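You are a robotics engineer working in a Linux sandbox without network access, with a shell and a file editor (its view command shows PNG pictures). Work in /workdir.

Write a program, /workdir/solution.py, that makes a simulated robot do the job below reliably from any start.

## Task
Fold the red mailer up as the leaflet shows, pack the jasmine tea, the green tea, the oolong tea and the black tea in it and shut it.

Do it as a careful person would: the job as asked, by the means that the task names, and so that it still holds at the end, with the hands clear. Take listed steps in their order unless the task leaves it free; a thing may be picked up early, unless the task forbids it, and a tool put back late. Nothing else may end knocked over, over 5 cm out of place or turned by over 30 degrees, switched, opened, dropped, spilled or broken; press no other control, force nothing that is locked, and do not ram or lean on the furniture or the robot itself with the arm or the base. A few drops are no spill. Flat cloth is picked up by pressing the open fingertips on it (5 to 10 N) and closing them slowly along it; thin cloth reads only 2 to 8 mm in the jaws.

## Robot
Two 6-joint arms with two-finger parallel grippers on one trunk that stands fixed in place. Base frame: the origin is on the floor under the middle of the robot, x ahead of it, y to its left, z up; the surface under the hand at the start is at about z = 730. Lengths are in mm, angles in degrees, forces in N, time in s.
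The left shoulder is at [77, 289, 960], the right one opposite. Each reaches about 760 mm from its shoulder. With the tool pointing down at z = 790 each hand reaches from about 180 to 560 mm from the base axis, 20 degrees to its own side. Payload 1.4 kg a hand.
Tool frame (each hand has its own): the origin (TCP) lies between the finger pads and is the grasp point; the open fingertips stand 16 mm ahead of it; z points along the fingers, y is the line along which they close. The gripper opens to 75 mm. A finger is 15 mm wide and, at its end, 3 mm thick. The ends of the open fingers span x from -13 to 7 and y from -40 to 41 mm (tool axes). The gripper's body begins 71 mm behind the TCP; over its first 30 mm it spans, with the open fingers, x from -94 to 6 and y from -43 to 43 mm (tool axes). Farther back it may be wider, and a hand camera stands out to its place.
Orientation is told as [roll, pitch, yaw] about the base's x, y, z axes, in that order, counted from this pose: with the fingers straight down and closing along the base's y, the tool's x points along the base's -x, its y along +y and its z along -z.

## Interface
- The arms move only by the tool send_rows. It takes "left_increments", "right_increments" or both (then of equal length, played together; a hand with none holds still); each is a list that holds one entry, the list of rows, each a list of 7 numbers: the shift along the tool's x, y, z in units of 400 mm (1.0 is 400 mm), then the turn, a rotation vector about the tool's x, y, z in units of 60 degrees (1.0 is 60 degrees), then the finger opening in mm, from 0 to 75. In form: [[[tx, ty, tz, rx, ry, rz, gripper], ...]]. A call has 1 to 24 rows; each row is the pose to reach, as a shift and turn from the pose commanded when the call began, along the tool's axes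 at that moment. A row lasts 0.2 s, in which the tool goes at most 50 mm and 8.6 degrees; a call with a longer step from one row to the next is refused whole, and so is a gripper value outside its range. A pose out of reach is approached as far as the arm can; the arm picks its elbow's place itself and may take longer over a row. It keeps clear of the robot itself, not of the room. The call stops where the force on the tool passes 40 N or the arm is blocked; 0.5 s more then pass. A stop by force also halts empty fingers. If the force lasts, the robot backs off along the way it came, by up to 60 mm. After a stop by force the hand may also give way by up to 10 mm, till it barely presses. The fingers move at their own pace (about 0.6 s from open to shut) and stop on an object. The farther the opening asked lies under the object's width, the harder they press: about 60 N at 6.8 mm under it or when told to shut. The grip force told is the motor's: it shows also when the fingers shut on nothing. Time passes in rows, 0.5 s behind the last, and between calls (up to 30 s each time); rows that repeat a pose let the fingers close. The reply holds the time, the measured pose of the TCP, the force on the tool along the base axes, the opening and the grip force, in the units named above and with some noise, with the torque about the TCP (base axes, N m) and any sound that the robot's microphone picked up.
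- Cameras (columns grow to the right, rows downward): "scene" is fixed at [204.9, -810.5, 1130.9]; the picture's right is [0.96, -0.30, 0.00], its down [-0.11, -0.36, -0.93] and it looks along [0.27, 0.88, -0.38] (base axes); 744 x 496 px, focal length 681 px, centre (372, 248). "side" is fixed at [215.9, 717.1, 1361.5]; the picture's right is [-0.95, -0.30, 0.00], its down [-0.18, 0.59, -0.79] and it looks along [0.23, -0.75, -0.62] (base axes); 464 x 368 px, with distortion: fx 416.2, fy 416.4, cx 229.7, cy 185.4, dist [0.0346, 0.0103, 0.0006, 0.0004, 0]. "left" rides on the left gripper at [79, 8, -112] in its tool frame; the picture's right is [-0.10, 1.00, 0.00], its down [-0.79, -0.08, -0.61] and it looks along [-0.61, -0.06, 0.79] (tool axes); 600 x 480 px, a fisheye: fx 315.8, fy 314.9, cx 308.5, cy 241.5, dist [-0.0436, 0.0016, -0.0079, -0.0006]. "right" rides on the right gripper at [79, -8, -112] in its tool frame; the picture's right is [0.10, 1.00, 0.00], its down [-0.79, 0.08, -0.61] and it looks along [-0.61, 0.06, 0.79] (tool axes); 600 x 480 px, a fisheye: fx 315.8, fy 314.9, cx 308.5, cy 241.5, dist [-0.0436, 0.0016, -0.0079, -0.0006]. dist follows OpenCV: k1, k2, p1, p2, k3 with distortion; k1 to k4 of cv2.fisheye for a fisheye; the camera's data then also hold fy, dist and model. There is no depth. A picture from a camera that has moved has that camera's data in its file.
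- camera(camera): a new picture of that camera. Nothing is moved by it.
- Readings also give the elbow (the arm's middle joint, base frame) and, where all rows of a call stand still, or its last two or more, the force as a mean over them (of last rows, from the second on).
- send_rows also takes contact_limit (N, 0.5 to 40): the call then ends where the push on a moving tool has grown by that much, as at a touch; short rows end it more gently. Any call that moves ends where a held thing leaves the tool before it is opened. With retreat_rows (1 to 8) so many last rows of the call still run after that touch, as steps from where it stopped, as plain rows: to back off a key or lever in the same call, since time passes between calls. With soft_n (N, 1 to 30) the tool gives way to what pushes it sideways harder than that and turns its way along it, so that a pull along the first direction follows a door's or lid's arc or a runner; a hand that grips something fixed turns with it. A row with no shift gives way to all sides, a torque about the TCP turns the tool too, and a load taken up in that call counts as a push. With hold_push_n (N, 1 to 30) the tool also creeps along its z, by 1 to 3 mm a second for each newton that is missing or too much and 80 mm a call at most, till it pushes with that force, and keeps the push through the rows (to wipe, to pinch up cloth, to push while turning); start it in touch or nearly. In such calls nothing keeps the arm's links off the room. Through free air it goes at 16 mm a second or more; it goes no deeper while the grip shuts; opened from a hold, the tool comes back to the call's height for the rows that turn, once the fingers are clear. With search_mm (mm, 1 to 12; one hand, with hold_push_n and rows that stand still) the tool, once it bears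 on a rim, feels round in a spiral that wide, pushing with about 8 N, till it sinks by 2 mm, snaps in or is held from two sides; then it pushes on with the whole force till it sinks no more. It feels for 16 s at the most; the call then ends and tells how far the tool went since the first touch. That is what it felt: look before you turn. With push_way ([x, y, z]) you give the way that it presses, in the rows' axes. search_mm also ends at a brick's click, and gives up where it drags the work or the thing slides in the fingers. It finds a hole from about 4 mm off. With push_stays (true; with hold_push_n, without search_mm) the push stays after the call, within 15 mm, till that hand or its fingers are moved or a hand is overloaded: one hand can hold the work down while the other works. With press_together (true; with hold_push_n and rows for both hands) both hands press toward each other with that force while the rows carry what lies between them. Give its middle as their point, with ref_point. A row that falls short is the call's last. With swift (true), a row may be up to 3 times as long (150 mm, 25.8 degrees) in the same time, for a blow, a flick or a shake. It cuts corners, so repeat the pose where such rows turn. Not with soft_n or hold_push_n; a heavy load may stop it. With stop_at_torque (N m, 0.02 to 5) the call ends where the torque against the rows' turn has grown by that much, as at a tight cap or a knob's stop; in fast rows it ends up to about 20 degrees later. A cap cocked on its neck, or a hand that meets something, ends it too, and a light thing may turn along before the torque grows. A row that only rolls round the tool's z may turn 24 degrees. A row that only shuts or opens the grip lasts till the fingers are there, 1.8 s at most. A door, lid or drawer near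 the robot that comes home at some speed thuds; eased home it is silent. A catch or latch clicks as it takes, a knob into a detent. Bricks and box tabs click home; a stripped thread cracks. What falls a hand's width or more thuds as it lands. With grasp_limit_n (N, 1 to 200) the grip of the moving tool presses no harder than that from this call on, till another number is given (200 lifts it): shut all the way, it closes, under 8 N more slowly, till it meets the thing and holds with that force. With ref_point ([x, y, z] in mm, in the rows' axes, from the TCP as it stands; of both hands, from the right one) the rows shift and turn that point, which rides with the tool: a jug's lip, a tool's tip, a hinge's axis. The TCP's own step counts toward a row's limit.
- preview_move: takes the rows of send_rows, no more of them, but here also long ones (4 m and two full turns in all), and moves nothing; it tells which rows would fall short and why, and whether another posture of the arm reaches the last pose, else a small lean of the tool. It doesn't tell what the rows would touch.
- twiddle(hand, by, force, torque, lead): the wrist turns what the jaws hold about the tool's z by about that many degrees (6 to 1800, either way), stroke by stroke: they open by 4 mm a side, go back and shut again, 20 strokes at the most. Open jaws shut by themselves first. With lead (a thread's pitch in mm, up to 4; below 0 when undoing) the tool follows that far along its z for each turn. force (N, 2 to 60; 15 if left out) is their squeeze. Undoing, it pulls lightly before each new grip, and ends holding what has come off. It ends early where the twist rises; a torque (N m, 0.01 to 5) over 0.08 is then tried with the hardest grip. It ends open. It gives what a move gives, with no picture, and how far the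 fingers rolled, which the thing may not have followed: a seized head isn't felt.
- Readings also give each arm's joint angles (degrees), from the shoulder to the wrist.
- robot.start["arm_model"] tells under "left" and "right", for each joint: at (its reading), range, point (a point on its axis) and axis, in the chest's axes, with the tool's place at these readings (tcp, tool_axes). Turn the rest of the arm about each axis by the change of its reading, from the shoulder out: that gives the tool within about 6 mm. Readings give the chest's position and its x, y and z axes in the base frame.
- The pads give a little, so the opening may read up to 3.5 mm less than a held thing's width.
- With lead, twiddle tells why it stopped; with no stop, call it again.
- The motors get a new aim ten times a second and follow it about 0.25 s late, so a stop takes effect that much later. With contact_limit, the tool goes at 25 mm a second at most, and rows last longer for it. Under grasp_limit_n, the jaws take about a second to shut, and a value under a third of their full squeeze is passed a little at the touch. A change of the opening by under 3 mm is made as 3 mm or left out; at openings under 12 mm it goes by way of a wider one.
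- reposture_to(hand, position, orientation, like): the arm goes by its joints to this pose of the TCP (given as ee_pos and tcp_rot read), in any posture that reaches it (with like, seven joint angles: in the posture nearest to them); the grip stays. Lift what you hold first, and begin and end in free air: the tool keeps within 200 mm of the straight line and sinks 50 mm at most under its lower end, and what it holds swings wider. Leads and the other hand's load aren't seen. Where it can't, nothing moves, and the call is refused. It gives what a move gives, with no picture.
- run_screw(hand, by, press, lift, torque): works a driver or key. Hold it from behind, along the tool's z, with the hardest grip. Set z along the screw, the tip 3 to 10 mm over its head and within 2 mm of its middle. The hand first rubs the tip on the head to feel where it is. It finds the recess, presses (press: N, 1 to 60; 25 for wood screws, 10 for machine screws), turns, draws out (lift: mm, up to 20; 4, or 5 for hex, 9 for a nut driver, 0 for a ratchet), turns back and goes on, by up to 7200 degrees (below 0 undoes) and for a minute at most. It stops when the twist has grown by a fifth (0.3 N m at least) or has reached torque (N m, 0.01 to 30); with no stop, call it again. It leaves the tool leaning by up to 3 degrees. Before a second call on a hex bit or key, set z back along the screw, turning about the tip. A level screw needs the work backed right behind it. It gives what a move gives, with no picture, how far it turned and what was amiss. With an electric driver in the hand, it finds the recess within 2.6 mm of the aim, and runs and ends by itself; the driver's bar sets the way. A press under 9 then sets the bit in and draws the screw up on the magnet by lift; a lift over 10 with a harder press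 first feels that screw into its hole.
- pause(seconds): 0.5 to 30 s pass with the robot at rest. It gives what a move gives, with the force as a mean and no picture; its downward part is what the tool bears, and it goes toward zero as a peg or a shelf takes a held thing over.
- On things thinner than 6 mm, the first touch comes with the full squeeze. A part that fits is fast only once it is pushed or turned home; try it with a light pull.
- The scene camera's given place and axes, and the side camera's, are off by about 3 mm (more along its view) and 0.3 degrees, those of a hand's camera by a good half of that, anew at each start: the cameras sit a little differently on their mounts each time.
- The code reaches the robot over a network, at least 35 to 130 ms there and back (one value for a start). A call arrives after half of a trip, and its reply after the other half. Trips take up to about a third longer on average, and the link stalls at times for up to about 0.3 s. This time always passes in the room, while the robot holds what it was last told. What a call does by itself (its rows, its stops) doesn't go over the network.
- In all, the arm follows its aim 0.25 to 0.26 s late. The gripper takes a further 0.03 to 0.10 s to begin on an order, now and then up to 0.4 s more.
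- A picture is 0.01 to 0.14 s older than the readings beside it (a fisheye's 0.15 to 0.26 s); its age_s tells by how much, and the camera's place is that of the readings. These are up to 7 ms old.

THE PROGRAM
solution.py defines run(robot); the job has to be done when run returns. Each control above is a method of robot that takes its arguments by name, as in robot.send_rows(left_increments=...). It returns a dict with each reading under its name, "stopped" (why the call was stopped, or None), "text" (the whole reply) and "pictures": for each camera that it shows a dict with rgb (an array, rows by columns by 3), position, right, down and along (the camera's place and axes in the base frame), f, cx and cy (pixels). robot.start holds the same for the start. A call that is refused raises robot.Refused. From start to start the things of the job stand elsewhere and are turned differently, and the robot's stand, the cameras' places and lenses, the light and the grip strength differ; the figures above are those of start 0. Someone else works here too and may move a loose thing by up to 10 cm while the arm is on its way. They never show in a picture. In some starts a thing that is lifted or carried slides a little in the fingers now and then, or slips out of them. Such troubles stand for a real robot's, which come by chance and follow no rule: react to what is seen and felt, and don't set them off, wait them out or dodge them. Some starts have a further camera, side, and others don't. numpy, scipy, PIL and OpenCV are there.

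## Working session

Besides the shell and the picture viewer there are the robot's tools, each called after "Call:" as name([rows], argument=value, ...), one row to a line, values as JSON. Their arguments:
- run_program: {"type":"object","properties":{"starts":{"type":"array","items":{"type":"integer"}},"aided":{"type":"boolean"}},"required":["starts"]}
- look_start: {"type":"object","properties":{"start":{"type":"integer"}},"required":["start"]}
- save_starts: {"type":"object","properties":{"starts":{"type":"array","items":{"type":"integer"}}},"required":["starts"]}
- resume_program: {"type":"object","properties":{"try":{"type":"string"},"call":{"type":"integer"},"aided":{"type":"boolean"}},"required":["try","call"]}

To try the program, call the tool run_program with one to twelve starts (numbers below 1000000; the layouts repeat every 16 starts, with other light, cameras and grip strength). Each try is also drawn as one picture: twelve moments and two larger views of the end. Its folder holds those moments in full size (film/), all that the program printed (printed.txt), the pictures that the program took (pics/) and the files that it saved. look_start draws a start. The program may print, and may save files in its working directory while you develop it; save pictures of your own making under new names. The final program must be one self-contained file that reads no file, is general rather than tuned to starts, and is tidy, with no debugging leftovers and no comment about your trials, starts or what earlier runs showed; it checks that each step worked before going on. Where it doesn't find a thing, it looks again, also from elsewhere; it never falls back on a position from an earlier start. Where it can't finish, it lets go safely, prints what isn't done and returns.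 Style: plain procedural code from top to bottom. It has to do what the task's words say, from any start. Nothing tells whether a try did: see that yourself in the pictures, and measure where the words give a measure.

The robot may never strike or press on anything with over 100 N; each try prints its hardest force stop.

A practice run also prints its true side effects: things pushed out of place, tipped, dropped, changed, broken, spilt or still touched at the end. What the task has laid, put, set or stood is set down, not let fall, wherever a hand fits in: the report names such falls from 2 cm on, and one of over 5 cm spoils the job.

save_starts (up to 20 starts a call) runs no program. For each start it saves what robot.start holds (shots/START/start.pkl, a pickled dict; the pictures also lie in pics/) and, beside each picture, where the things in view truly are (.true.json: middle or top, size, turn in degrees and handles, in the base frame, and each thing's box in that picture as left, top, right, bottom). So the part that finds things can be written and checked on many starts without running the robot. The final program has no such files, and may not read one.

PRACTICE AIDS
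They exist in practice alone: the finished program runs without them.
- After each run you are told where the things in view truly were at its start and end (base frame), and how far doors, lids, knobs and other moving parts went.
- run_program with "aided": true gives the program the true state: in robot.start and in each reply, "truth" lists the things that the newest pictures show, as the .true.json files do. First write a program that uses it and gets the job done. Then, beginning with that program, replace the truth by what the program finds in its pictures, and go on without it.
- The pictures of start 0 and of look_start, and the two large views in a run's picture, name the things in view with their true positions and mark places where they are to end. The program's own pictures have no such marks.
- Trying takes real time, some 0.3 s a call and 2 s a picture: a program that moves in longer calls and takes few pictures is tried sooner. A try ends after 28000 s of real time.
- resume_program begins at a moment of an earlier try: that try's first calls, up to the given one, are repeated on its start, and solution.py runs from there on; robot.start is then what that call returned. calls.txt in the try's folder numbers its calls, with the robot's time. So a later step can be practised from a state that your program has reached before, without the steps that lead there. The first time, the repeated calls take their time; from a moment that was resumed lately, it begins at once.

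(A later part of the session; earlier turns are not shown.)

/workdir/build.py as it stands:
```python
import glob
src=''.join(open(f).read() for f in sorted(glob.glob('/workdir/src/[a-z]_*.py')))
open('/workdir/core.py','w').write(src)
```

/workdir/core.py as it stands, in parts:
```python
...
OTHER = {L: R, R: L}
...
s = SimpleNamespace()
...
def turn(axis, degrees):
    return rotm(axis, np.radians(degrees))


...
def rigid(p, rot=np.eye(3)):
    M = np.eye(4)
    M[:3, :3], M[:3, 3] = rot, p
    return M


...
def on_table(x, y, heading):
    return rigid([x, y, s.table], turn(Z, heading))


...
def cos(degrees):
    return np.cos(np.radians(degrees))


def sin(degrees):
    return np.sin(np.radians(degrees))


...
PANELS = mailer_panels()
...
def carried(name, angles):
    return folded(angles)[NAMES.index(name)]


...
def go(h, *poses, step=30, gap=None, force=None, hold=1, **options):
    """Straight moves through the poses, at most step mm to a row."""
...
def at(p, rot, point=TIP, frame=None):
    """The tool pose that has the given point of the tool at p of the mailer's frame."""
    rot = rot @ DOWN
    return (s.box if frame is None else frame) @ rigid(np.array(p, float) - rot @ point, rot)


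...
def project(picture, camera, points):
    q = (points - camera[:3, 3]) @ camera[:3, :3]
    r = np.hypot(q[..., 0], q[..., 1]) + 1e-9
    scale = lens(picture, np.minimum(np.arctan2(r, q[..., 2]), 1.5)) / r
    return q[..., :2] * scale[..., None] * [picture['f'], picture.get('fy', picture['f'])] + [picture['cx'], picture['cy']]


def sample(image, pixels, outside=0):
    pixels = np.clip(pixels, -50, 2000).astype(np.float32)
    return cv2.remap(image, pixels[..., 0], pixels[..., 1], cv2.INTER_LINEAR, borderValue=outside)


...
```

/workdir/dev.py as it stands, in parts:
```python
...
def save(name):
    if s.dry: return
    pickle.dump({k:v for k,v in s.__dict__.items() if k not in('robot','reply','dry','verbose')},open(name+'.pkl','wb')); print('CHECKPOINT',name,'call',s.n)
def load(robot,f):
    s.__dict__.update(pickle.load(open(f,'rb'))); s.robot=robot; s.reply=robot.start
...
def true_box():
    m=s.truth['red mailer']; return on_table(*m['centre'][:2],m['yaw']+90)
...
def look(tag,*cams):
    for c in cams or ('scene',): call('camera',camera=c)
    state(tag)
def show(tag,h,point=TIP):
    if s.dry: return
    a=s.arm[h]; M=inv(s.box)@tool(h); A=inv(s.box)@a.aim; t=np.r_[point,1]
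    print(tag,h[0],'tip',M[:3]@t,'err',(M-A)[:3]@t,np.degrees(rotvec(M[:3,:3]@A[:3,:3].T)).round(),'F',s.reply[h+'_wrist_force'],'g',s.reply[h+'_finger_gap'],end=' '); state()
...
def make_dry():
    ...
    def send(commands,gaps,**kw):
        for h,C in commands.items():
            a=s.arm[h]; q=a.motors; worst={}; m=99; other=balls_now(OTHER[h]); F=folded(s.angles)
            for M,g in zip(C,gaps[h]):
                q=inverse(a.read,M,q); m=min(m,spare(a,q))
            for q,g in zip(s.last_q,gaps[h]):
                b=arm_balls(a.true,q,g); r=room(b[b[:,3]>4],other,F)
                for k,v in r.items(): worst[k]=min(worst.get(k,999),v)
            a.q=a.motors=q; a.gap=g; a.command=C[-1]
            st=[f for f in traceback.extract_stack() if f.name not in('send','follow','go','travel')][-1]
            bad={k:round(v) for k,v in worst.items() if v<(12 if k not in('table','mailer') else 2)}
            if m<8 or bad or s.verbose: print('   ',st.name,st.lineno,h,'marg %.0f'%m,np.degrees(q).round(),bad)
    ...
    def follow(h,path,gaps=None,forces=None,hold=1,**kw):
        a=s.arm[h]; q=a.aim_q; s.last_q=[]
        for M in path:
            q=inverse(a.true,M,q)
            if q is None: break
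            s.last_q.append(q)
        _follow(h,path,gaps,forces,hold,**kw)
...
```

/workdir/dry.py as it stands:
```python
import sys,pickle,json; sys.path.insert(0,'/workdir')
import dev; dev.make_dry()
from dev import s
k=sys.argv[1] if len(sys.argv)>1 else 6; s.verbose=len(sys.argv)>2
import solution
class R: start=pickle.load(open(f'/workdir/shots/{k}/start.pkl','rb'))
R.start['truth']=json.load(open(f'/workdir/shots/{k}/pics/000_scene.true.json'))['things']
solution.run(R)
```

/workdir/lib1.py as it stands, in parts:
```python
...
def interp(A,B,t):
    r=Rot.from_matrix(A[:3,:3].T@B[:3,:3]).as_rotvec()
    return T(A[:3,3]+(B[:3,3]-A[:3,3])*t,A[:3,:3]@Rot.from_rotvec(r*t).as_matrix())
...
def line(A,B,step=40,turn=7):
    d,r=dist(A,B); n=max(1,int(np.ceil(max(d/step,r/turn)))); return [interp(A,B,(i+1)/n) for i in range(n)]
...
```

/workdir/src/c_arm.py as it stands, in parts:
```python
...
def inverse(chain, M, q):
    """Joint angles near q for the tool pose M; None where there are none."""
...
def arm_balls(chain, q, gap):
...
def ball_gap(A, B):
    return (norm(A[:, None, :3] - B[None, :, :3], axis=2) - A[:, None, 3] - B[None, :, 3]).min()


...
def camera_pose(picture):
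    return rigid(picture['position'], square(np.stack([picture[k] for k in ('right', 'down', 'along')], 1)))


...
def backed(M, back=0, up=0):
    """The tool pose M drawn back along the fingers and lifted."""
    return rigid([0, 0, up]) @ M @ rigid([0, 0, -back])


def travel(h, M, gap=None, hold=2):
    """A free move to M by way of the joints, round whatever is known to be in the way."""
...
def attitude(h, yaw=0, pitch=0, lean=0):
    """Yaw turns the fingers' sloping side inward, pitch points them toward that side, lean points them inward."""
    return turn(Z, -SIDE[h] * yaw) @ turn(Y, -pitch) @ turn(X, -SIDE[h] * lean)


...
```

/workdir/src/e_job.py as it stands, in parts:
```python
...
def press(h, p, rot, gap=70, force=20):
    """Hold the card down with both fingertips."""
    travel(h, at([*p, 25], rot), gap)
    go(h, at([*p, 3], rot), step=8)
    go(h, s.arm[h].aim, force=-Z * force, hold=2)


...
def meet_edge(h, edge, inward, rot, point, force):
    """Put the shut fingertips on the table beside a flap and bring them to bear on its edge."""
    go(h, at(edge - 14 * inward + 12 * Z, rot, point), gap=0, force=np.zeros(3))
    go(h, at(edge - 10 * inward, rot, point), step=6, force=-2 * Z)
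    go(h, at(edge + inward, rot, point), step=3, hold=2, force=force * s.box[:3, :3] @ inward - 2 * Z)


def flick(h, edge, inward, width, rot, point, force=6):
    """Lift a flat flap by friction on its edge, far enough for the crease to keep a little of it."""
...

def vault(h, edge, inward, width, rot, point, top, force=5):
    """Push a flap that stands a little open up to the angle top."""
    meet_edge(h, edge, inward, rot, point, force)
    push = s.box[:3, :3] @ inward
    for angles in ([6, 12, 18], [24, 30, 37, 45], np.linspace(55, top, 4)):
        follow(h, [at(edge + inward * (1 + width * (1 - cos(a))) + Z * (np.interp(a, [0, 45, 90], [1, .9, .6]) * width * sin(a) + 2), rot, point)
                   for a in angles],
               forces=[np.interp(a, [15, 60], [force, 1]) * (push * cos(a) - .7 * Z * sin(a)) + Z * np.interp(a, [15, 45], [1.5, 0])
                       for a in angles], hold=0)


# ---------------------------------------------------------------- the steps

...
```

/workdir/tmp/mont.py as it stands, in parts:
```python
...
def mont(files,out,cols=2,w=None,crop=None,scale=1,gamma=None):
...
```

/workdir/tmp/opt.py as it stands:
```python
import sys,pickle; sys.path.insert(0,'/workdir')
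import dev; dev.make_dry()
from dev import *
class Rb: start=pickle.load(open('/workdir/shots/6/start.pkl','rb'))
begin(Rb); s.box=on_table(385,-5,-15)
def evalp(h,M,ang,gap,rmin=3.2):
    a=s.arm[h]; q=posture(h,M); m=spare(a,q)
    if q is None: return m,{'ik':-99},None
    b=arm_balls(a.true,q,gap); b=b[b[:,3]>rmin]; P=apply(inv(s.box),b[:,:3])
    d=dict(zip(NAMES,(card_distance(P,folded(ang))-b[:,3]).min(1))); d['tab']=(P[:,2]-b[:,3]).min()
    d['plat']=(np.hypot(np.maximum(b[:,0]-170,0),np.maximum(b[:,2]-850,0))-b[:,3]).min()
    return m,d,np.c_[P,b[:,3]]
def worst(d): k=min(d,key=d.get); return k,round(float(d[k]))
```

```bash
cd /workdir; cat > tmp/t1.py <<'E'
import sys; sys.path.insert(0,'/workdir/tmp')
from opt import *
s.box=on_table(386,-7,-16)
for hp,hr,gap in (((22,22),attitude(L,90,35),50),((22,22),attitude(L,90,42,-10),50),((22,22),attitude(L,70,42),50),((25,0),attitude(L,90,42),50),((25,-20),attitude(L,90,42),50),((25,30),attitude(L,45,42),50)):
    m,d,B=evalp(L,at([*hp,3],hr),{},gap,0)
    print('holder',hp,m,worst(d))
    for v in (24,-24,-50):
      for yaw,lean in ((90,0),(70,0),(110,0),(-90,0)):
        out=[]
        for p in ((-128,30),(-114,0),(-100,36),(-80,42)):
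            m2,d2,B2=evalp(R,at([p[0],v,p[1]],attitude(R,yaw,0,lean),(2,3,16)),{},0,0)
            out.append('m%d g%d pl%d'%(m2,ball_gap(B,B2),d2['plat']) if B2 is not None else '--')
        print('   ',v,yaw,out)
E
python tmp/t1.py
```

```text
holder (22, 22) 46.691344296871364 ('floor', -1)
    24 90 ['m37 g-8 pl44', 'm40 g-1 pl58', 'm34 g-28 pl72', 'm32 g-37 pl92']
    24 70 ['m37 g-16 pl48', 'm40 g-6 pl46', 'm34 g-30 pl73', 'm32 g-40 pl93']
    24 110 ['m38 g1 pl35', 'm42 g8 pl48', 'm35 g-17 pl62', 'm33 g-30 pl82']
    24 -90 ['m-45 g45 pl13', 'm-43 g31 pl27', 'm-41 g18 pl41', 'm-38 g0 pl61']
    -24 90 ['m45 g26 pl31', 'm49 g26 pl44', 'm42 g10 pl59', 'm40 g-5 pl79']
    -24 70 ['m45 g16 pl38', 'm49 g2 pl33', 'm42 g-1 pl62', 'm40 g-15 pl81']
    -24 110 ['m46 g36 pl21', 'm50 g33 pl35', 'm43 g17 pl49', 'm41 g0 pl69']
    -24 -90 ['m-43 g55 pl1', 'm-41 g42 pl13', 'm-38 g31 pl28', 'm-35 g18 pl48']
    -50 90 ['m48 g40 pl24', 'm53 g26 pl37', 'm46 g16 pl52', 'm44 g5 pl72']
    -50 70 ['m48 g13 pl34', 'm53 g2 pl26', 'm46 g-13 pl57', 'm44 g-14 pl75']
    -50 110 ['m49 g51 pl14', 'm54 g39 pl27', 'm47 g27 pl42', 'm45 g14 pl62']
    -50 -90 ['m-41 g65 pl-3', 'm-39 g55 pl6', 'm-36 g44 pl21', 'm-33 g35 pl41']
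holder (22, 22) 51.348358801941245 ('tab', -3)
    24 90 ['m37 g-14 pl44', 'm40 g-15 pl58', 'm34 g-33 pl72', 'm32 g-49 pl92']
    24 70 ['m37 g-21 pl48', 'm40 g-20 pl46', 'm34 g-43 pl73', 'm32 g-60 pl93']
    24 110 ['m38 g-7 pl35', 'm42 g-4 pl48', 'm35 g-23 pl62', 'm33 g-36 pl82']
    24 -90 ['m-45 g29 pl13', 'm-43 g21 pl27', 'm-41 g3 pl41', 'm-38 g-8 pl61']
    -24 90 ['m45 g9 pl31', 'm49 g10 pl44', 'm42 g-17 pl59', 'm40 g-30 pl79']
    -24 70 ['m45 g-3 pl38', 'm49 g-10 pl33', 'm42 g-23 pl62', 'm40 g-29 pl81']
    -24 110 ['m46 g20 pl21', 'm50 g23 pl35', 'm43 g-2 pl49', 'm41 g-20 pl69']
    -24 -90 ['m-43 g48 pl1', 'm-41 g37 pl13', 'm-38 g26 pl28', 'm-35 g19 pl48']
    -50 90 ['m48 g22 pl24', 'm53 g11 pl37', 'm46 g2 pl52', 'm44 g-5 pl72']
    -50 70 ['m48 g0 pl34', 'm53 g-4 pl26', 'm46 g-13 pl57', 'm44 g-18 pl75']
    -50 110 ['m49 g35 pl14', 'm54 g32 pl27', 'm47 g13 pl42', 'm45 g0 pl62']
    -50 -90 ['m-41 g61 pl-3', 'm-39 g53 pl6', 'm-36 g44 pl21', 'm-33 g40 pl41']
holder (22, 22) 54.5308513898574 ('floor', -2)
    24 90 ['m37 g-16 pl44', 'm40 g-18 pl58', 'm34 g-36 pl72', 'm32 g-49 pl92']
    24 70 ['m37 g-24 pl48', 'm40 g-22 pl46', 'm34 g-44 pl73', 'm32 g-58 pl93']
    24 110 ['m38 g-9 pl35', 'm42 g-6 pl48', 'm35 g-25 pl62', 'm33 g-38 pl82']
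    24 -90 ['m-45 g36 pl13', 'm-43 g29 pl27', 'm-41 g17 pl41', 'm-38 g0 pl61']
    -24 90 ['m45 g6 pl31', 'm49 g9 pl44', 'm42 g-19 pl59', 'm40 g-33 pl79']
    -24 70 ['m45 g-5 pl38', 'm49 g-7 pl33', 'm42 g-26 pl62', 'm40 g-31 pl81']
    -24 110 ['m46 g18 pl21', 'm50 g22 pl35', 'm43 g-5 pl49', 'm41 g-22 pl69']
    -24 -90 ['m-43 g59 pl1', 'm-41 g49 pl13', 'm-38 g37 pl28', 'm-35 g25 pl48']
    -50 90 ['m48 g20 pl24', 'm53 g16 pl37', 'm46 g0 pl52', 'm44 g-8 pl72']
    -50 70 ['m48 g11 pl34', 'm53 g1 pl26', 'm46 g-11 pl57', 'm44 g-15 pl75']
    -50 110 ['m49 g33 pl14', 'm54 g34 pl27', 'm47 g10 pl42', 'm45 g-1 pl62']
    -50 -90 ['m-41 g75 pl-3', 'm-39 g64 pl6', 'm-36 g54 pl21', 'm-33 g42 pl41']
holder (25, 0) 47.85614532066558 ('floor', -2)
    24 90 ['m37 g-10 pl44', 'm40 g-6 pl58', 'm34 g-30 pl72', 'm32 g-39 pl92']
    24 70 ['m37 g-18 pl48', 'm40 g-11 pl46', 'm34 g-33 pl73', 'm32 g-44 pl93']
    24 110 ['m38 g-1 pl35', 'm42 g4 pl48', 'm35 g-19 pl62', 'm33 g-31 pl82']
    24 -90 ['m-45 g49 pl13', 'm-43 g34 pl27', 'm-41 g22 pl41', 'm-38 g6 pl61']
    -24 90 ['m45 g25 pl31', 'm49 g27 pl44', 'm42 g3 pl59', 'm40 g-12 pl79']
    -24 70 ['m45 g17 pl38', 'm49 g2 pl33', 'm42 g-4 pl62', 'm40 g-20 pl81']
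    -24 110 ['m46 g35 pl21', 'm50 g34 pl35', 'm43 g16 pl49', 'm41 g-3 pl69']
    -24 -90 ['m-43 g55 pl1', 'm-41 g41 pl13', 'm-38 g30 pl28', 'm-35 g15 pl48']
    -50 90 ['m48 g37 pl24', 'm53 g28 pl37', 'm46 g14 pl52', 'm44 g2 pl72']
    -50 70 ['m48 g17 pl34', 'm53 g3 pl26', 'm46 g-8 pl57', 'm44 g-8 pl75']
    -50 110 ['m49 g51 pl14', 'm54 g39 pl27', 'm47 g26 pl42', 'm45 g10 pl62']
    -50 -90 ['m-41 g63 pl-3', 'm-39 g54 pl6', 'm-36 g40 pl21', 'm-33 g28 pl41']
holder (25, -20) 48.48025887371168 ('floor', -2)
    24 90 ['m37 g-19 pl44', 'm40 g-15 pl58', 'm34 g-43 pl72', 'm32 g-54 pl92']
    24 70 ['m37 g-30 pl48', 'm40 g-21 pl46', 'm34 g-48 pl73', 'm32 g-52 pl93']
    24 110 ['m38 g-12 pl35', 'm42 g-4 pl48', 'm35 g-30 pl62', 'm33 g-45 pl82']
    24 -90 ['m-45 g40 pl13', 'm-43 g34 pl27', 'm-41 g17 pl41', 'm-38 g3 pl61']
    -24 90 ['m45 g11 pl31', 'm49 g14 pl44', 'm42 g-2 pl59', 'm40 g-19 pl79']
    -24 70 ['m45 g7 pl38', 'm49 g7 pl33', 'm42 g-11 pl62', 'm40 g-26 pl81']
    -24 110 ['m46 g23 pl21', 'm50 g23 pl35', 'm43 g6 pl49', 'm41 g-9 pl69']
    -24 -90 ['m-43 g49 pl1', 'm-41 g37 pl13', 'm-38 g21 pl28', 'm-35 g4 pl48']
    -50 90 ['m48 g29 pl24', 'm53 g30 pl37', 'm46 g4 pl52', 'm44 g-9 pl72']
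    -50 70 ['m48 g18 pl34', 'm53 g3 pl26', 'm46 g-1 pl57', 'm44 g-19 pl75']
    -50 110 ['m49 g43 pl14', 'm54 g35 pl27', 'm47 g16 pl42', 'm45 g-1 pl62']
    -50 -90 ['m-41 g57 pl-3', 'm-39 g43 pl6', 'm-36 g31 pl21', 'm-33 g17 pl41']
holder (25, 30) 55.59306019565029 ('floor', -2)
    24 90 ['m37 g-43 pl44', 'm40 g-46 pl58', 'm34 g-62 pl72', 'm32 g-56 pl92']
    24 70 ['m37 g-48 pl48', 'm40 g-53 pl46', 'm34 g-57 pl73', 'm32 g-51 pl93']
    24 110 ['m38 g-33 pl35', 'm42 g-32 pl48', 'm35 g-48 pl62', 'm33 g-67 pl82']
    24 -90 ['m-45 g6 pl13', 'm-43 g12 pl27', 'm-41 g-4 pl41', 'm-38 g-14 pl61']
    -24 90 ['m45 g-31 pl31', 'm49 g-19 pl44', 'm42 g-43 pl59', 'm40 g-41 pl79']
    -24 70 ['m45 g-37 pl38', 'm49 g-19 pl33', 'm42 g-38 pl62', 'm40 g-39 pl81']
    -24 110 ['m46 g-17 pl21', 'm50 g-11 pl35', 'm43 g-39 pl49', 'm41 g-42 pl69']
    -24 -90 ['m-43 g27 pl1', 'm-41 g40 pl13', 'm-38 g11 pl28', 'm-35 g3 pl48']
    -50 90 ['m48 g-11 pl24', 'm53 g-2 pl37', 'm46 g-17 pl52', 'm44 g-19 pl72']
    -50 70 ['m48 g-13 pl34', 'm53 g-3 pl26', 'm46 g-16 pl57', 'm44 g-15 pl75']
    -50 110 ['m49 g-1 pl14', 'm54 g3 pl27', 'm47 g-15 pl42', 'm45 g-16 pl62']
    -50 -90 ['m-41 g43 pl-3', 'm-39 g50 pl6', 'm-36 g29 pl21', 'm-33 g22 pl41']
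```

```bash
cd /workdir; cat > tmp/t1.py <<'E'
import sys; sys.path.insert(0,'/workdir/tmp')
from opt import *
for bx in ((386,-7,-16),(362,-5,-15)):
 s.box=on_table(*bx)
 for hp,hr,gap in (((22,0),attitude(R,90,35),50),((22,10),attitude(R,90,42),50),((22,20),attitude(R,100,42),50),((22,20),attitude(R,110,42),50)):
    m,d,B=evalp(R,at([*hp,3],hr),{'right back ear':50},gap,0)
    d.pop('floor');d.pop('tab')
    print('holder',hp,m,worst(d))
    for v in (24,40):
      for yaw,lean in ((90,0),(110,0),(90,-10)):
        out=[]
        for p in ((-128,30),(-114,0),(-100,36),(-80,42),(-60,42)):
            m2,d2,B2=evalp(L,at([p[0],v,p[1]],attitude(L,yaw,0,lean),(2,-3,16)),{},0,0)
            out.append('m%d g%d pl%d'%(m2,ball_gap(B,B2),d2['plat']) if B2 is not None else '--')
        print('   ',v,yaw,lean,out)
E
python tmp/t1.py
```

```text
holder (22, 0) 64.26451431131929 ('back', 6)
    24 90 0 ['m52 g18 pl19', 'm56 g22 pl32', 'm48 g-7 pl47', 'm45 g-22 pl67', 'm42 g-33 pl86']
    24 110 0 ['m49 g33 pl1', 'm47 g31 pl14', 'm46 g6 pl29', 'm44 g-11 pl49', 'm42 g-22 pl68']
    24 90 -10 ['m54 g47 pl4', 'm55 g44 pl17', 'm60 g18 pl31', 'm58 g0 pl50', 'm56 g-16 pl70']
    40 90 0 ['m53 g25 pl24', 'm57 g25 pl37', 'm49 g3 pl51', 'm46 g-9 pl71', 'm44 g-24 pl90']
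    40 110 0 ['m47 g39 pl5', 'm45 g32 pl18', 'm44 g15 pl33', 'm42 g0 pl53', 'm40 g-13 pl72']
    40 90 -10 ['m51 g51 pl8', 'm52 g44 pl22', 'm57 g25 pl35', 'm59 g8 pl55', 'm58 g-4 pl74']
holder (22, 10) 59.83264688486514 ('back', 6)
    24 90 0 ['m52 g17 pl19', 'm56 g18 pl32', 'm48 g-4 pl47', 'm45 g-14 pl67', 'm42 g-26 pl86']
    24 110 0 ['m49 g32 pl1', 'm47 g30 pl14', 'm46 g8 pl29', 'm44 g-5 pl49', 'm42 g-14 pl68']
    24 90 -10 ['m54 g45 pl4', 'm55 g40 pl17', 'm60 g19 pl31', 'm58 g3 pl50', 'm56 g-9 pl70']
    40 90 0 ['m53 g27 pl24', 'm57 g27 pl37', 'm49 g9 pl51', 'm46 g-1 pl71', 'm44 g-13 pl90']
    40 110 0 ['m47 g40 pl5', 'm45 g32 pl18', 'm44 g17 pl33', 'm42 g0 pl53', 'm40 g-13 pl72']
    40 90 -10 ['m51 g52 pl8', 'm52 g45 pl22', 'm57 g29 pl35', 'm59 g15 pl55', 'm58 g4 pl74']
holder (22, 20) 56.41791691350807 ('right back ear', -6)
    24 90 0 ['m52 g27 pl19', 'm56 g26 pl32', 'm48 g0 pl47', 'm45 g-16 pl67', 'm42 g-28 pl86']
    24 110 0 ['m49 g43 pl1', 'm47 g33 pl14', 'm46 g15 pl29', 'm44 g-2 pl49', 'm42 g-17 pl68']
    24 90 -10 ['m54 g57 pl4', 'm55 g45 pl17', 'm60 g30 pl31', 'm58 g10 pl50', 'm56 g-7 pl70']
    40 90 0 ['m53 g33 pl24', 'm57 g28 pl37', 'm49 g9 pl51', 'm46 g-4 pl71', 'm44 g-12 pl90']
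    40 110 0 ['m47 g45 pl5', 'm45 g33 pl18', 'm44 g17 pl33', 'm42 g0 pl53', 'm40 g-14 pl72']
    40 90 -10 ['m51 g58 pl8', 'm52 g44 pl22', 'm57 g33 pl35', 'm59 g17 pl55', 'm58 g3 pl74']
holder (22, 20) 51.531801650398165 ('right back ear', -15)
    24 90 0 ['m52 g41 pl19', 'm56 g27 pl32', 'm48 g13 pl47', 'm45 g-4 pl67', 'm42 g-21 pl86']
    24 110 0 ['m49 g48 pl1', 'm47 g35 pl14', 'm46 g21 pl29', 'm44 g3 pl49', 'm42 g-8 pl68']
    24 90 -10 ['m54 g58 pl4', 'm55 g44 pl17', 'm60 g31 pl31', 'm58 g15 pl50', 'm56 g0 pl70']
    40 90 0 ['m53 g40 pl24', 'm57 g28 pl37', 'm49 g15 pl51', 'm46 g3 pl71', 'm44 g-11 pl90']
    40 110 0 ['m47 g47 pl5', 'm45 g34 pl18', 'm44 g19 pl33', 'm42 g1 pl53', 'm40 g-13 pl72']
    40 90 -10 ['m51 g59 pl8', 'm52 g44 pl22', 'm57 g34 pl35', 'm59 g20 pl55', 'm58 g7 pl74']
holder (22, 0) 59.05825552582392 ('back', 6)
    24 90 0 ['m54 g20 pl-2', 'm58 g23 pl9', 'm50 g-6 pl24', 'm47 g-22 pl44', 'm45 g-33 pl63']
    24 110 0 ['m53 g35 pl-10', 'm52 g31 pl-8', 'm50 g7 pl7', 'm48 g-10 pl26', 'm46 g-23 pl44']
    24 90 -10 ['m51 g50 pl-8', 'm52 g44 pl-5', 'm56 g21 pl7', 'm59 g1 pl27', 'm57 g-15 pl46']
    40 90 0 ['m55 g26 pl0', 'm58 g25 pl13', 'm51 g3 pl28', 'm48 g-9 pl48', 'm46 g-25 pl67']
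    40 110 0 ['m51 g40 pl-6', 'm50 g31 pl-5', 'm48 g15 pl10', 'm46 g0 pl30', 'm44 g-13 pl48']
    40 90 -10 ['m48 g54 pl-8', 'm49 g44 pl-1', 'm53 g27 pl11', 'm57 g9 pl31', 'm59 g-4 pl50']
holder (22, 10) 54.738188612594236 ('back', 6)
    24 90 0 ['m54 g19 pl-2', 'm58 g18 pl9', 'm50 g-3 pl24', 'm47 g-15 pl44', 'm45 g-26 pl63']
    24 110 0 ['m53 g34 pl-10', 'm52 g31 pl-8', 'm50 g9 pl7', 'm48 g-5 pl26', 'm46 g-15 pl44']
    24 90 -10 ['m51 g48 pl-8', 'm52 g42 pl-5', 'm56 g21 pl7', 'm59 g4 pl27', 'm57 g-9 pl46']
    40 90 0 ['m55 g28 pl0', 'm58 g27 pl13', 'm51 g8 pl28', 'm48 g-1 pl48', 'm46 g-14 pl67']
    40 110 0 ['m51 g41 pl-6', 'm50 g32 pl-5', 'm48 g17 pl10', 'm46 g0 pl30', 'm44 g-13 pl48']
    40 90 -10 ['m48 g54 pl-8', 'm49 g45 pl-1', 'm53 g30 pl11', 'm57 g15 pl31', 'm59 g4 pl50']
holder (22, 20) 56.95084692691746 ('right back ear', -6)
    24 90 0 ['m54 g29 pl-2', 'm58 g27 pl9', 'm50 g2 pl24', 'm47 g-15 pl44', 'm45 g-28 pl63']
    24 110 0 ['m53 g46 pl-10', 'm52 g33 pl-8', 'm50 g17 pl7', 'm48 g-1 pl26', 'm46 g-17 pl44']
    24 90 -10 ['m51 g57 pl-8', 'm52 g45 pl-5', 'm56 g30 pl7', 'm59 g12 pl27', 'm57 g-6 pl46']
    40 90 0 ['m55 g35 pl0', 'm58 g28 pl13', 'm51 g10 pl28', 'm48 g-4 pl48', 'm46 g-13 pl67']
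    40 110 0 ['m51 g45 pl-6', 'm50 g33 pl-5', 'm48 g17 pl10', 'm46 g0 pl30', 'm44 g-14 pl48']
    40 90 -10 ['m48 g58 pl-8', 'm49 g44 pl-1', 'm53 g33 pl11', 'm57 g17 pl31', 'm59 g3 pl50']
holder (22, 20) 51.91785804158988 ('right back ear', -15)
    24 90 0 ['m54 g41 pl-2', 'm58 g27 pl9', 'm50 g13 pl24', 'm47 g-3 pl44', 'm45 g-21 pl63']
    24 110 0 ['m53 g48 pl-10', 'm52 g35 pl-8', 'm50 g21 pl7', 'm48 g3 pl26', 'm46 g-8 pl44']
    24 90 -10 ['m51 g58 pl-8', 'm52 g44 pl-5', 'm56 g31 pl7', 'm59 g15 pl27', 'm57 g0 pl46']
    40 90 0 ['m55 g40 pl0', 'm58 g28 pl13', 'm51 g15 pl28', 'm48 g3 pl48', 'm46 g-11 pl67']
    40 110 0 ['m51 g47 pl-6', 'm50 g34 pl-5', 'm48 g19 pl10', 'm46 g1 pl30', 'm44 g-13 pl48']
    40 90 -10 ['m48 g59 pl-8', 'm49 g44 pl-1', 'm53 g34 pl11', 'm57 g20 pl31', 'm59 g7 pl50']
```

```bash
cd /workdir; cat tmp/top2.py; python - <<'E'
import json,pickle
t=json.load(open('/workdir/shots/4/pics/000_scene.true.json'))
print(t.keys()); print([x['name'] for x in t['things']])
E
```

```text
import sys,json,pickle; sys.path.insert(0,'/workdir')
from vis0 import *
from geo import *
from tmp.mont import mont
ims=[]; B=frame(*map(float,sys.argv[1:4]))
for k in range(16):
    st=pickle.load(open(f'shots/{k}/start.pkl','rb')); p=st['pictures']['scene']
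    p={a:(np.array(b) if isinstance(b,list) else b) for a,b in p.items()}
    im=rect(p,campose(p),frame(0,0,0),u=(50,900),v=(-550,500),res=.36,w=0)[::-1,::-1,::-1].copy()
    px=lambda x,y:(int((500-y)*.36),int((900-x)*.36))
    for n,(a,b,c,P) in PANELS.items(): cv2.polylines(im,[np.array([px(*(B@[u,v,0,1])[:2]) for u,v in P])],True,(0,255,0),1)
    cv2.putText(im,str(k),(3,16),0,.6,(0,255,255),2); ims.append(im)
mont(ims,'tmp/m.png',4)
dict_keys(['time_s', 'things'])
['red mailer', 'jasmine tea', 'red mailer inside', 'green tea', 'oolong tea', 'black tea', 'red mailer left inner wall', 'red mailer left wall top', 'red mailer left outer wall', 'red mailer left front ear', 'red mailer left back ear', 'red mailer right back ear', 'red mailer right lid wing', 'red mailer right wall top', 'red mailer right outer wall', 'red mailer right inner wall']
```

```bash
cd /workdir; cat > tmp/top3.py <<'E'
import sys,json,pickle; sys.path.insert(0,'/workdir')
import dev; dev.make_dry()
from dev import *
from tmp.mont import mont
ims=[]; B=rigid([float(sys.argv[1]),float(sys.argv[2]),0],turn(Z,float(sys.argv[3]))); res=.4
for k in range(16):
    st=pickle.load(open(f'shots/{k}/start.pkl','rb')); p=st['pictures']['scene']
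    xs=900-np.arange(0,int(800*res))/res; ys=450-np.arange(0,int(900*res))/res
    G=np.stack(np.meshgrid(xs,ys,[730.],indexing='ij'),-1)[:,:,0]
    im=sample(p['rgb'],project(p,camera_pose(p),G))[...,::-1].copy()
    px=lambda x,y:(int((450-y)*res),int((900-x)*res))
    for n,(a,b,c,P) in PANELS.items(): cv2.polylines(im,[np.array([px(*(B@[u,v,0,1])[:2]) for u,v in P])],True,(0,255,0),1)
    for x in (170,650,700): cv2.line(im,px(x,450),px(x,-450),(255,255,0),1)
    cv2.putText(im,str(k),(3,16),0,.6,(0,255,255),2); ims.append(im)
mont(ims,'tmp/m.png',4)
E
python tmp/top3.py 395 -5 -15
```

```text
(no output)
```

View /workdir/tmp/m.png

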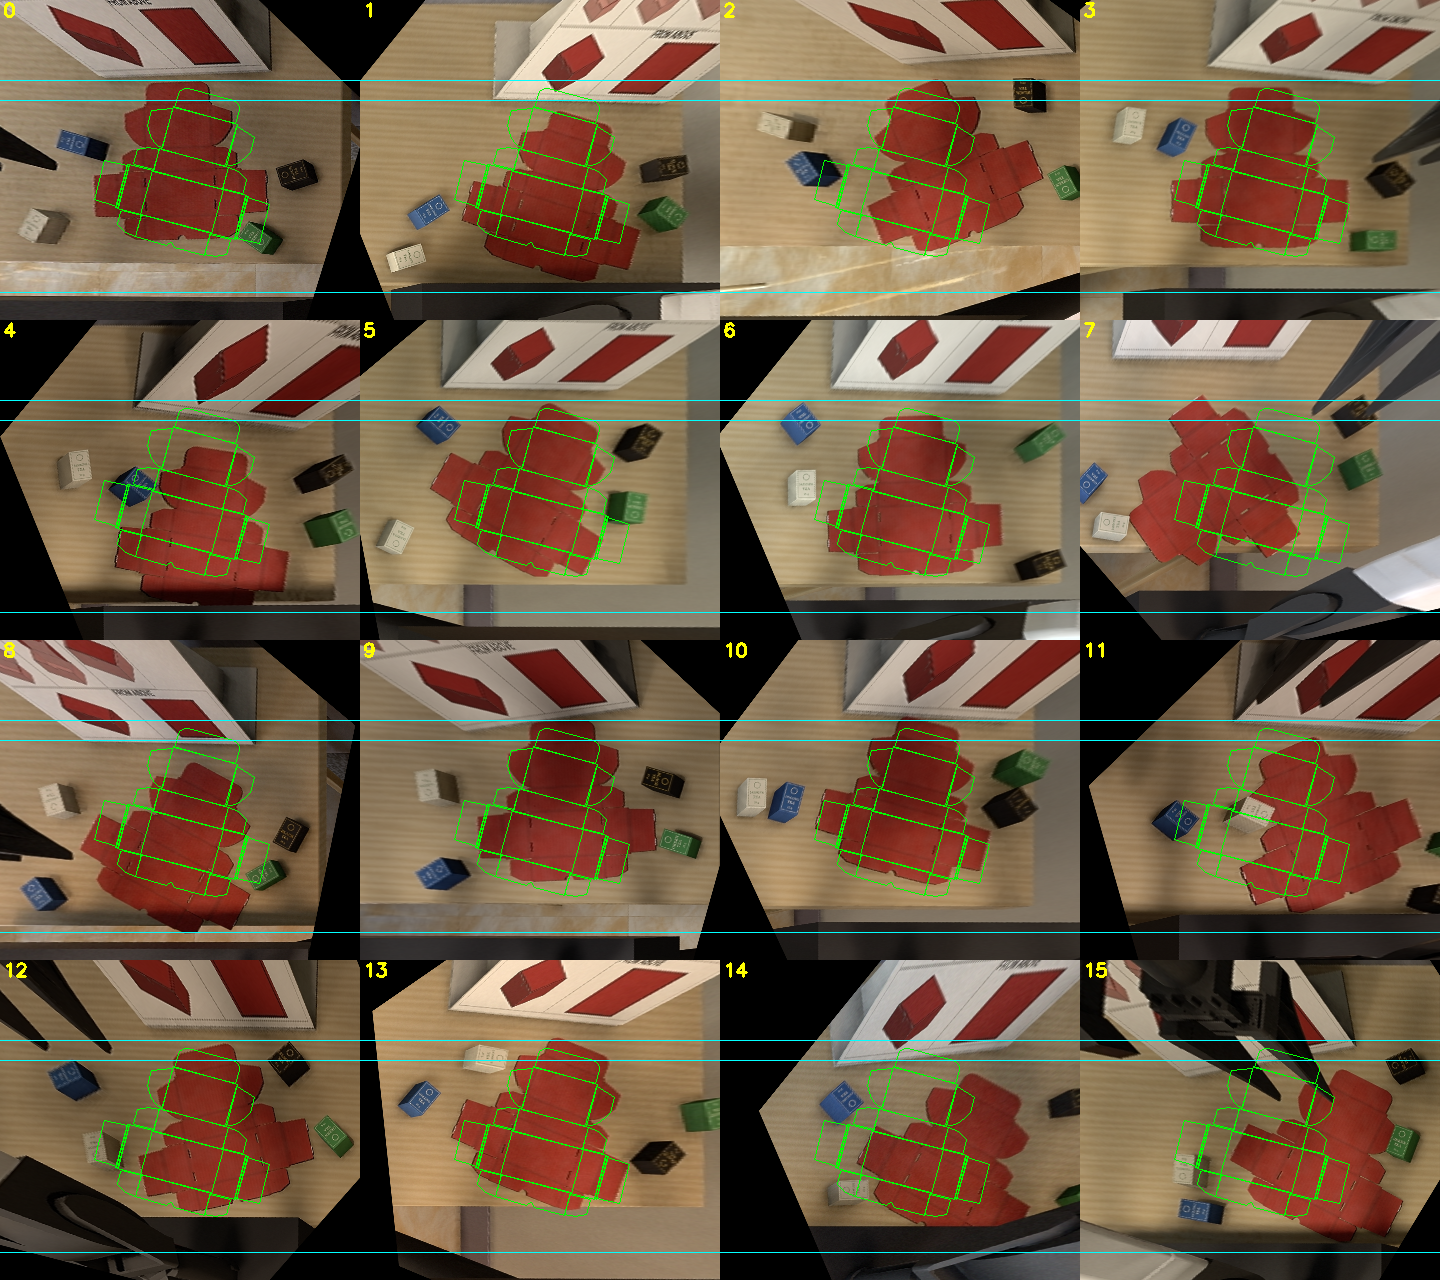

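```bash
cd /workdir; cat > tmp/t1.py <<'E'
import sys,itertools; sys.path.insert(0,'/workdir/tmp')
from opt import *
s.box=on_table(362,-5,-15)
for hp in (L,R):
  hh=OTHER[hp]; g=SIDE[hp]; res=[]
  H=[]
  for u,v,yaw,pitch in itertools.product((22,),(-10,10,30),(80,90,100),(35,42)):
    m,d,B=evalp(hh,at([u,g*v,3],attitude(hh,yaw,pitch)),{'right back ear':50},50,0); d.pop('floor');d.pop('tab')
    if m>10 and d['right back ear']>3: H.append(((u,v,yaw,pitch),B))
  for v,yaw,pitch in itertools.product((60,75),(75,90,105),(0,10)):
    E=[evalp(hp,at([p[0],g*v,p[1]],attitude(hp,yaw,pitch,p[2]),(2,0,16)),{},0,0) for p in ((-124,10,0),(-114,0,0),(-100,36,0),(-80,42,-8),(-66,42,-12))]
    pl=min(e[1]['plat'] for e in E)
    for k,B in H:
        res.append((min(pl,min(ball_gap(B,e[2]) for e in E)-5),round(pl),v,yaw,pitch,k))
  for r in sorted(res)[::-1][:14]: print(hp,r)
E
python tmp/t1.py
```

```text
left (np.float64(14.418336393315847), 30, 75, 75, 10, (22, -10, 100, 42))
left (np.float64(14.29079774668233), 14, 75, 90, 10, (22, 30, 90, 42))
left (np.float64(14.29079774668233), 14, 75, 90, 10, (22, 30, 90, 35))
left (np.float64(14.29079774668233), 14, 75, 90, 10, (22, 30, 80, 42))
left (np.float64(14.29079774668233), 14, 75, 90, 10, (22, 10, 90, 35))
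left (np.float64(14.29079774668233), 14, 75, 90, 10, (22, 10, 80, 35))
left (np.float64(14.29079774668233), 14, 75, 90, 10, (22, -10, 100, 42))
left (np.float64(14.29079774668233), 14, 75, 90, 10, (22, -10, 90, 42))
left (np.float64(14.29079774668233), 14, 75, 90, 10, (22, -10, 80, 42))
left (np.float64(13.909434300532574), 14, 75, 90, 10, (22, -10, 80, 35))
left (np.float64(13.703783002518051), 14, 75, 90, 10, (22, 30, 100, 35))
left (np.float64(12.465678909646542), 14, 75, 90, 10, (22, -10, 90, 35))
left (np.float64(12.241186108643674), 14, 75, 90, 10, (22, -10, 100, 35))
left (np.float64(11.848893381691184), 14, 75, 90, 10, (22, 10, 80, 42))
right (np.float64(2.831818247033816), 6, 60, 75, 0, (22, 30, 100, 42))
right (np.float64(0.2244661171788067), 2, 75, 75, 0, (22, 30, 100, 35))
right (np.float64(-1.3890252482562815), 6, 60, 75, 0, (22, 10, 100, 35))
right (np.float64(-1.3933978800734224), -1, 60, 90, 0, (22, 30, 100, 42))
right (np.float64(-1.3933978800734224), -1, 60, 90, 0, (22, 30, 100, 35))
right (np.float64(-1.3933978800734224), -1, 60, 90, 0, (22, 30, 90, 42))
right (np.float64(-1.3933978800734224), -1, 60, 90, 0, (22, 30, 90, 35))
right (np.float64(-1.3933978800734224), -1, 60, 90, 0, (22, 10, 100, 42))
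right (np.float64(-1.3933978800734224), -1, 60, 90, 0, (22, 10, 100, 35))
right (np.float64(-1.3933978800734224), -1, 60, 90, 0, (22, 10, 90, 42))
right (np.float64(-1.3933978800734224), -1, 60, 90, 0, (22, 10, 90, 35))
right (np.float64(-1.3933978800734224), -1, 60, 90, 0, (22, 10, 80, 35))
right (np.float64(-1.3933978800734224), -1, 60, 90, 0, (22, -10, 100, 42))
right (np.float64(-1.3933978800734224), -1, 60, 90, 0, (22, -10, 100, 35))
```

```bash
cd /workdir; python - <<'E'
import re
f='src/e_job.py'; t=open(f).read()
old=t[t.index('def vault'):t.index('# ---------------------------------------------------------------- the steps')]
new='''def vault(h, edge, inward, width, rot, point, top, force=5):
    """Push a flap that stands a little open up to the angle top."""
    meet_edge(h, edge, inward, rot, point, force)
    push = s.box[:3, :3] @ inward
    for angles in ([6, 12, 18], [24, 30, 37, 45], np.linspace(55, top, 4)):
        follow(h, [at(edge + inward * (1 + width * (1 - cos(a))) + Z * (np.interp(a, [0, 45, 90], [1, .9, .7]) * width * sin(a) + 2),
                      turn(np.cross(inward, Z), np.interp(a, [45, 90], [0, 14])) @ rot, point) for a in angles],
               forces=[np.interp(a, [15, 60], [force, 1]) * (push * cos(a) - .7 * Z * sin(a)) + Z * np.interp(a, [15, 45], [1.5, 0])
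                       for a in angles], hold=0)


'''
open(f,'w').write(t.replace(old,new))
E
python build.py; cat > solution.py <<'E'
import sys; sys.path.insert(0,'/workdir')
from dev import *
def flap(name,angles,a,hinge,r,p):
    return at([a,-hinge-r,1],turn(X,90)@turn(Y,-p),(2,0,16),s.box@carried(name,angles))
@guarded
def run(robot):
    load(robot,'/workdir/runs/039_start6/c3.pkl')
    s.gauge=rigid([4.5,-.6,0]); s.box=s.gauge@true_box(); s.box=s.box@rigid([0,0,0],turn(Z,.4))
    s.angles={'right back ear':50}
    press(R,(22,25),attitude(R,90,42),50,25)
    rot=attitude(L,90,10); edge=np.array([-114.5,72,0]); pt=(5,-3,16)
    travel(L,at(edge+[-14,0,30],rot,pt),0)
    flick(L,edge,X,58.5,rot,pt,8); show('flick',L); look('',L)
    vault(L,edge,X,58.5,rot,pt,80,6); show('vault',L)
    go(L,backed(s.arm[L].aim,0,0)@rigid([0,0,0]),at(edge+[-4,0,50],rot,pt),force=np.zeros(3)); look('',L,'scene'); save('c4')
E
python dry.py 6 v
```

```text
    press 743 right marg 46 [ 35.  38. 112.  -4.  66. -31.] {}
    press 744 right marg 62 [ 35.  42. 112.  -8.  66. -31.] {}
    press 745 right marg 58 [ 35.  42. 112.  -8.  66. -31.] {}
    run 12 left marg 33 [ 46.  25. 124.  28.  82. -63.] {}
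    meet_edge 760 left marg 49 [ 46.  28. 125.  24.  82. -63.] {}
    meet_edge 761 left marg 51 [ 45.  30. 125.  22.  82. -63.] {}
ERR the hands would meet [('run', 13), ('flick', 767), ('meet_edge', 762), ('go', 431), ('follow', 71), ('follow', 418)]
end
```

```bash
cd /workdir; python - <<'E'
f='dev.py'; t=open(f).read()
t=t.replace("""            st=[f for f""","""            b=s.arm[OTHER[h]]; q2=a.motors; told=[]
            for M,g in zip(C,gaps[h]):
                q2=inverse(a.read,M,q2); told.append(ball_gap(arm_balls(a.read,q2,g),arm_balls(b.read,b.motors,b.gap)))
            worst['told']=min(told)
            st=[f for f""")
t=t.replace("a.q=a.motors=q; a.gap=g;","a.q=a.motors=s.last_q[-1]; a.gap=g;")
open(f,'w').write(t)
E
python dry.py 6 v
```

```text
    press 743 right marg 46 [ 35.  38. 112.  -4.  66. -31.] {}
    press 744 right marg 62 [ 35.  42. 112.  -8.  66. -31.] {}
    press 745 right marg 58 [ 35.  42. 112.  -8.  66. -31.] {}
    run 12 left marg 33 [ 46.  25. 124.  28.  82. -63.] {}
    meet_edge 760 left marg 49 [ 46.  28. 125.  24.  82. -63.] {}
    meet_edge 761 left marg 51 [ 45.  30. 125.  22.  82. -63.] {}
ERR the hands would meet [('run', 13), ('flick', 767), ('meet_edge', 762), ('go', 431), ('follow', 75), ('follow', 418)]
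end
```

```bash
cd /workdir; sed -i 's/press(R,(22,25),attitude(R,90,42),50,25)/press(R,(33,12),attitude(R,88,42),34,25)/; s/rot,pt,8)/rot,pt,7)/' solution.py; python dry.py 6 v
```

```text
    press 743 right marg 56 [ 33.  38. 114.  -5.  66. -31.] {}
    press 744 right marg 61 [ 33.  42. 114.  -8.  66. -31.] {}
    press 745 right marg 57 [ 33.  42. 114.  -8.  66. -31.] {}
    run 12 left marg 33 [ 46.  25. 124.  28.  82. -63.] {}
    meet_edge 760 left marg 49 [ 46.  28. 125.  24.  82. -63.] {}
    meet_edge 761 left marg 51 [ 45.  30. 125.  22.  82. -63.] {}
    meet_edge 762 left marg 51 [ 44.  32. 122.  24.  82. -64.] {'told': 3}
    flick 769 left marg 51 [ 43.  27. 118.  33.  82. -65.] {}
    flick 771 left marg 51 [ 45.  24. 124.  30.  82. -63.] {}

    meet_edge 760 left marg 49 [ 46.  28. 125.  24.  82. -63.] {}
    meet_edge 761 left marg 51 [ 45.  30. 125.  22.  82. -63.] {}
    meet_edge 762 left marg 52 [ 44.  32. 122.  24.  82. -64.] {'told': 6}
    vault 779 left marg 51 [ 44.  29. 121.  28.  82. -64.] {}
    vault 779 left marg 51 [ 43.  28. 116.  34.  82. -65.] {}
    vault 779 left marg 51 [ 43.  25. 120.  23.  87. -66.] {}
    run 15 left marg 52 [ 45.  23. 121.  34.  82. -64.] {}
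```

Call:
resume_program(try="039_start6", call=64, aided=true)

```text
start 6: the program ran to its end; ended at 126 s after 19 calls; force stops 0; side effects: present is still touched; picture: runs/042_start6/film.png
truly, at the start (base frame, mm): red mailer middle [377.0, -31.0, 731.0], turned -88.0 degrees; jasmine tea middle [469.0, 258.0, 740.0], turned -90.0 degrees; red mailer inside top [381.0, -31.0, 732.0], turned -88.0 degrees; green tea middle [577.0, -320.0, 740.0], turned -141.0 degrees; oolong tea middle [625.0, 261.0, 740.0], turned 128.0 degrees; black tea middle [279.0, -320.0, 740.0], turned -158.0 degrees; red mailer right outer wall middle [381.0, -153.0, 731.0], turned to -0.0 degrees (shut 90.0, open 0.0); red mailer right wall top middle [382.0, -185.0, 731.0], turned to 0.0 degrees (shut 90.0, open 0.0); red mailer right front ear middle [296.0, -148.0, 731.0], turned to -0.0 degrees (shut 90.0, open 0.0); red mailer right inner wall middle [383.0, -216.0, 731.0], turned to 0.0 degrees (shut 90.0, open 0.0); red mailer left front ear middle [289.0, 80.0, 731.0], turned to -0.0 degrees (shut 90.0, open 0.0); red mailer right back ear middle [464.0, -142.0, 731.0], turned to 0.0 degrees (shut 90.0, open 0.0); red mailer front wall middle [291.0, -34.0, 731.0], turned to 0.0 degrees (shut 90.0, open 0.0); red mailer left outer wall middle [373.0, 90.0, 731.0], turned to -0.0 degrees (shut 90.0, open 0.0); red mailer left wall top middle [371.0, 122.0, 731.0], turned to 0.0 degrees (shut 90.0, open 0.0); red mailer back wall middle [462.0, -28.0, 731.0], turned to -0.0 degrees (shut 90.0, open 0.0)
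truly, at the end (base frame, mm): red mailer middle [384.0, -7.0, 731.0], turned -106.0 degrees; jasmine tea middle [469.0, 258.0, 740.0], turned -90.0 degrees; red mailer inside top [388.0, -8.0, 732.0], turned -106.0 degrees; green tea middle [577.0, -320.0, 740.0], turned -141.0 degrees; oolong tea middle [625.0, 261.0, 740.0], turned 128.0 degrees; black tea middle [279.0, -320.0, 740.0], turned -158.0 degrees; red mailer back wall middle [466.0, -31.0, 731.0], turned to -0.0 degrees (shut 90.0, open 0.0); red mailer left front ear middle [334.0, 125.0, 731.0], turned to 0.2 degrees (shut 90.0, open 0.0); red mailer front wall middle [302.0, 16.0, 731.0], turned to 0.1 degrees (shut 90.0, open 0.0); red mailer right back ear middle [436.0, -131.0, 750.0], turned to 50.2 degrees (shut 90.0, open 0.0); red mailer left back ear middle [496.0, 79.0, 731.0], turned to 0.1 degrees (shut 90.0, open 0.0); red mailer left outer wall middle [417.0, 110.0, 731.0], turned to 0.0 degrees (shut 90.0, open 0.0); red mailer right outer wall middle [351.0, -124.0, 731.0], turned to 0.0 degrees (shut 90.0, open 0.0); red mailer lid middle [547.0, -54.0, 731.0], turned to 0.0 degrees (shut 90.0, open 0.0); red mailer left wall top middle [426.0, 140.0, 731.0], turned to -0.0 degrees (shut 90.0, open 0.0); red mailer right wall top middle [342.0, -155.0, 731.0], turned to -0.0 degrees (shut 90.0, open 0.0)
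truly, parts that move: red mailer right outer wall turns from 90 (shut) to 0 (open) degrees: -0 at the start, -0 to -0 on the way, 0 at the end; red mailer right wall top turns from 90 (shut) to 0 (open) degrees: 0 at the start, 0 to 0 on the way, -0 at the end; red mailer right front ear turns from 90 (shut) to 0 (open) degrees: -0 at the start, -0 to -0 on the way, 0 at the end; red mailer right inner wall turns from 90 (shut) to 0 (open) degrees: 0 at the start, 0 to 0 on the way, -0 at the end; red mailer left front ear turns from 90 (shut) to 0 (open) degrees: -0 at the start, -0 to 0.2 on the way, 0.2 at the end; red mailer right back ear turns from 90 (shut) to 0 (open) degrees: 0 at the start, 0 to 50.3 on the way, 50.2 at the end; red mailer front wall turns from 90 (shut) to 0 (open) degrees: 0 at the start, 0 to 0.1 on the way, 0.1 at the end; red mailer left outer wall turns from 90 (shut) to 0 (open) degrees: -0 at the start, -0 to -0 on the way, 0 at the end
flick l tip [-116.    70.7   33.4] err [ 7.5  1.6 -1.5] [ 1. -2.  0.] F [2.9, -2.8, -2.9] g 0.0  T 383 -7 -16  rbe=50
 T 383 -7 -16  rbe=50
vault l tip [-63.5  71.6  44.2] err [-1.2  2.5 -1.8] [0. 0. 0.] F [4.7, -3.4, -1.8] g 0.0  T 384 -7 -16  rbe=50
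 T 384 -7 -16  rbe=50
CHECKPOINT c4 call 83
```

```bash
cd /workdir; cat runs/042_start6/calls.txt | sed -n '60,90p' | cut -c1-150; cat > solution.py <<'E'
import sys; sys.path.insert(0,'/workdir')
from dev import *
@guarded
def run(robot):
    load(robot,'/workdir/runs/039_start6/c3.pkl')
    s.gauge=rigid([4.5,-.6,0]); s.box=s.gauge@true_box(); s.box=s.box@rigid([0,0,0],turn(Z,.4))
    s.angles={'right back ear':50}
    press(R,(33,12),attitude(R,88,42),34,25); show('press',R)
    rot=attitude(L,90,10); edge=np.array([-114.5,72,0]); pt=(5,-3,16); h=L
    travel(L,at(edge+[-14,0,30],rot,pt),0); save('c4')
    go(h, at(edge - 14 * X + 12 * Z, rot, pt), gap=0, force=np.zeros(3)); show('a',L,pt)
    go(h, at(edge - 10 * X, rot, pt), step=6, force=-2 * Z); show('b',L,pt); look('',L)
    push=s.box[:3,:3]@X
    for f in (1,3,5,7):
        go(h, at(edge + X, rot, pt), step=3, hold=2, force=f * push - 2 * Z); show(f,L,pt)
    look('',L)
E
python dry.py 6
```

```text
60 95.4 s camera
61 96.5 s send_rows
62 97.7 s send_rows
63 97.8 s camera
64 97.8 s camera
65 102.3 s send_rows
66 103.7 s send_rows
67 105.5 s send_rows
68 110.1 s send_rows
69 111.1 s send_rows
70 112.5 s send_rows
71 114.3 s send_rows
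72 115.6 s send_rows
73 116.6 s send_rows
74 116.6 s camera
75 117.6 s send_rows
76 119.0 s send_rows
77 120.8 s send_rows
78 122.0 s send_rows
79 123.3 s send_rows
80 124.9 s send_rows
81 126.3 s send_rows
82 126.3 s camera
83 126.4 s camera

    run 15 left marg 53 [ 44.  32. 122.  24.  82. -64.] {'told': 11}
    run 15 left marg 52 [ 44.  32. 122.  24.  82. -64.] {'told': 8}
```

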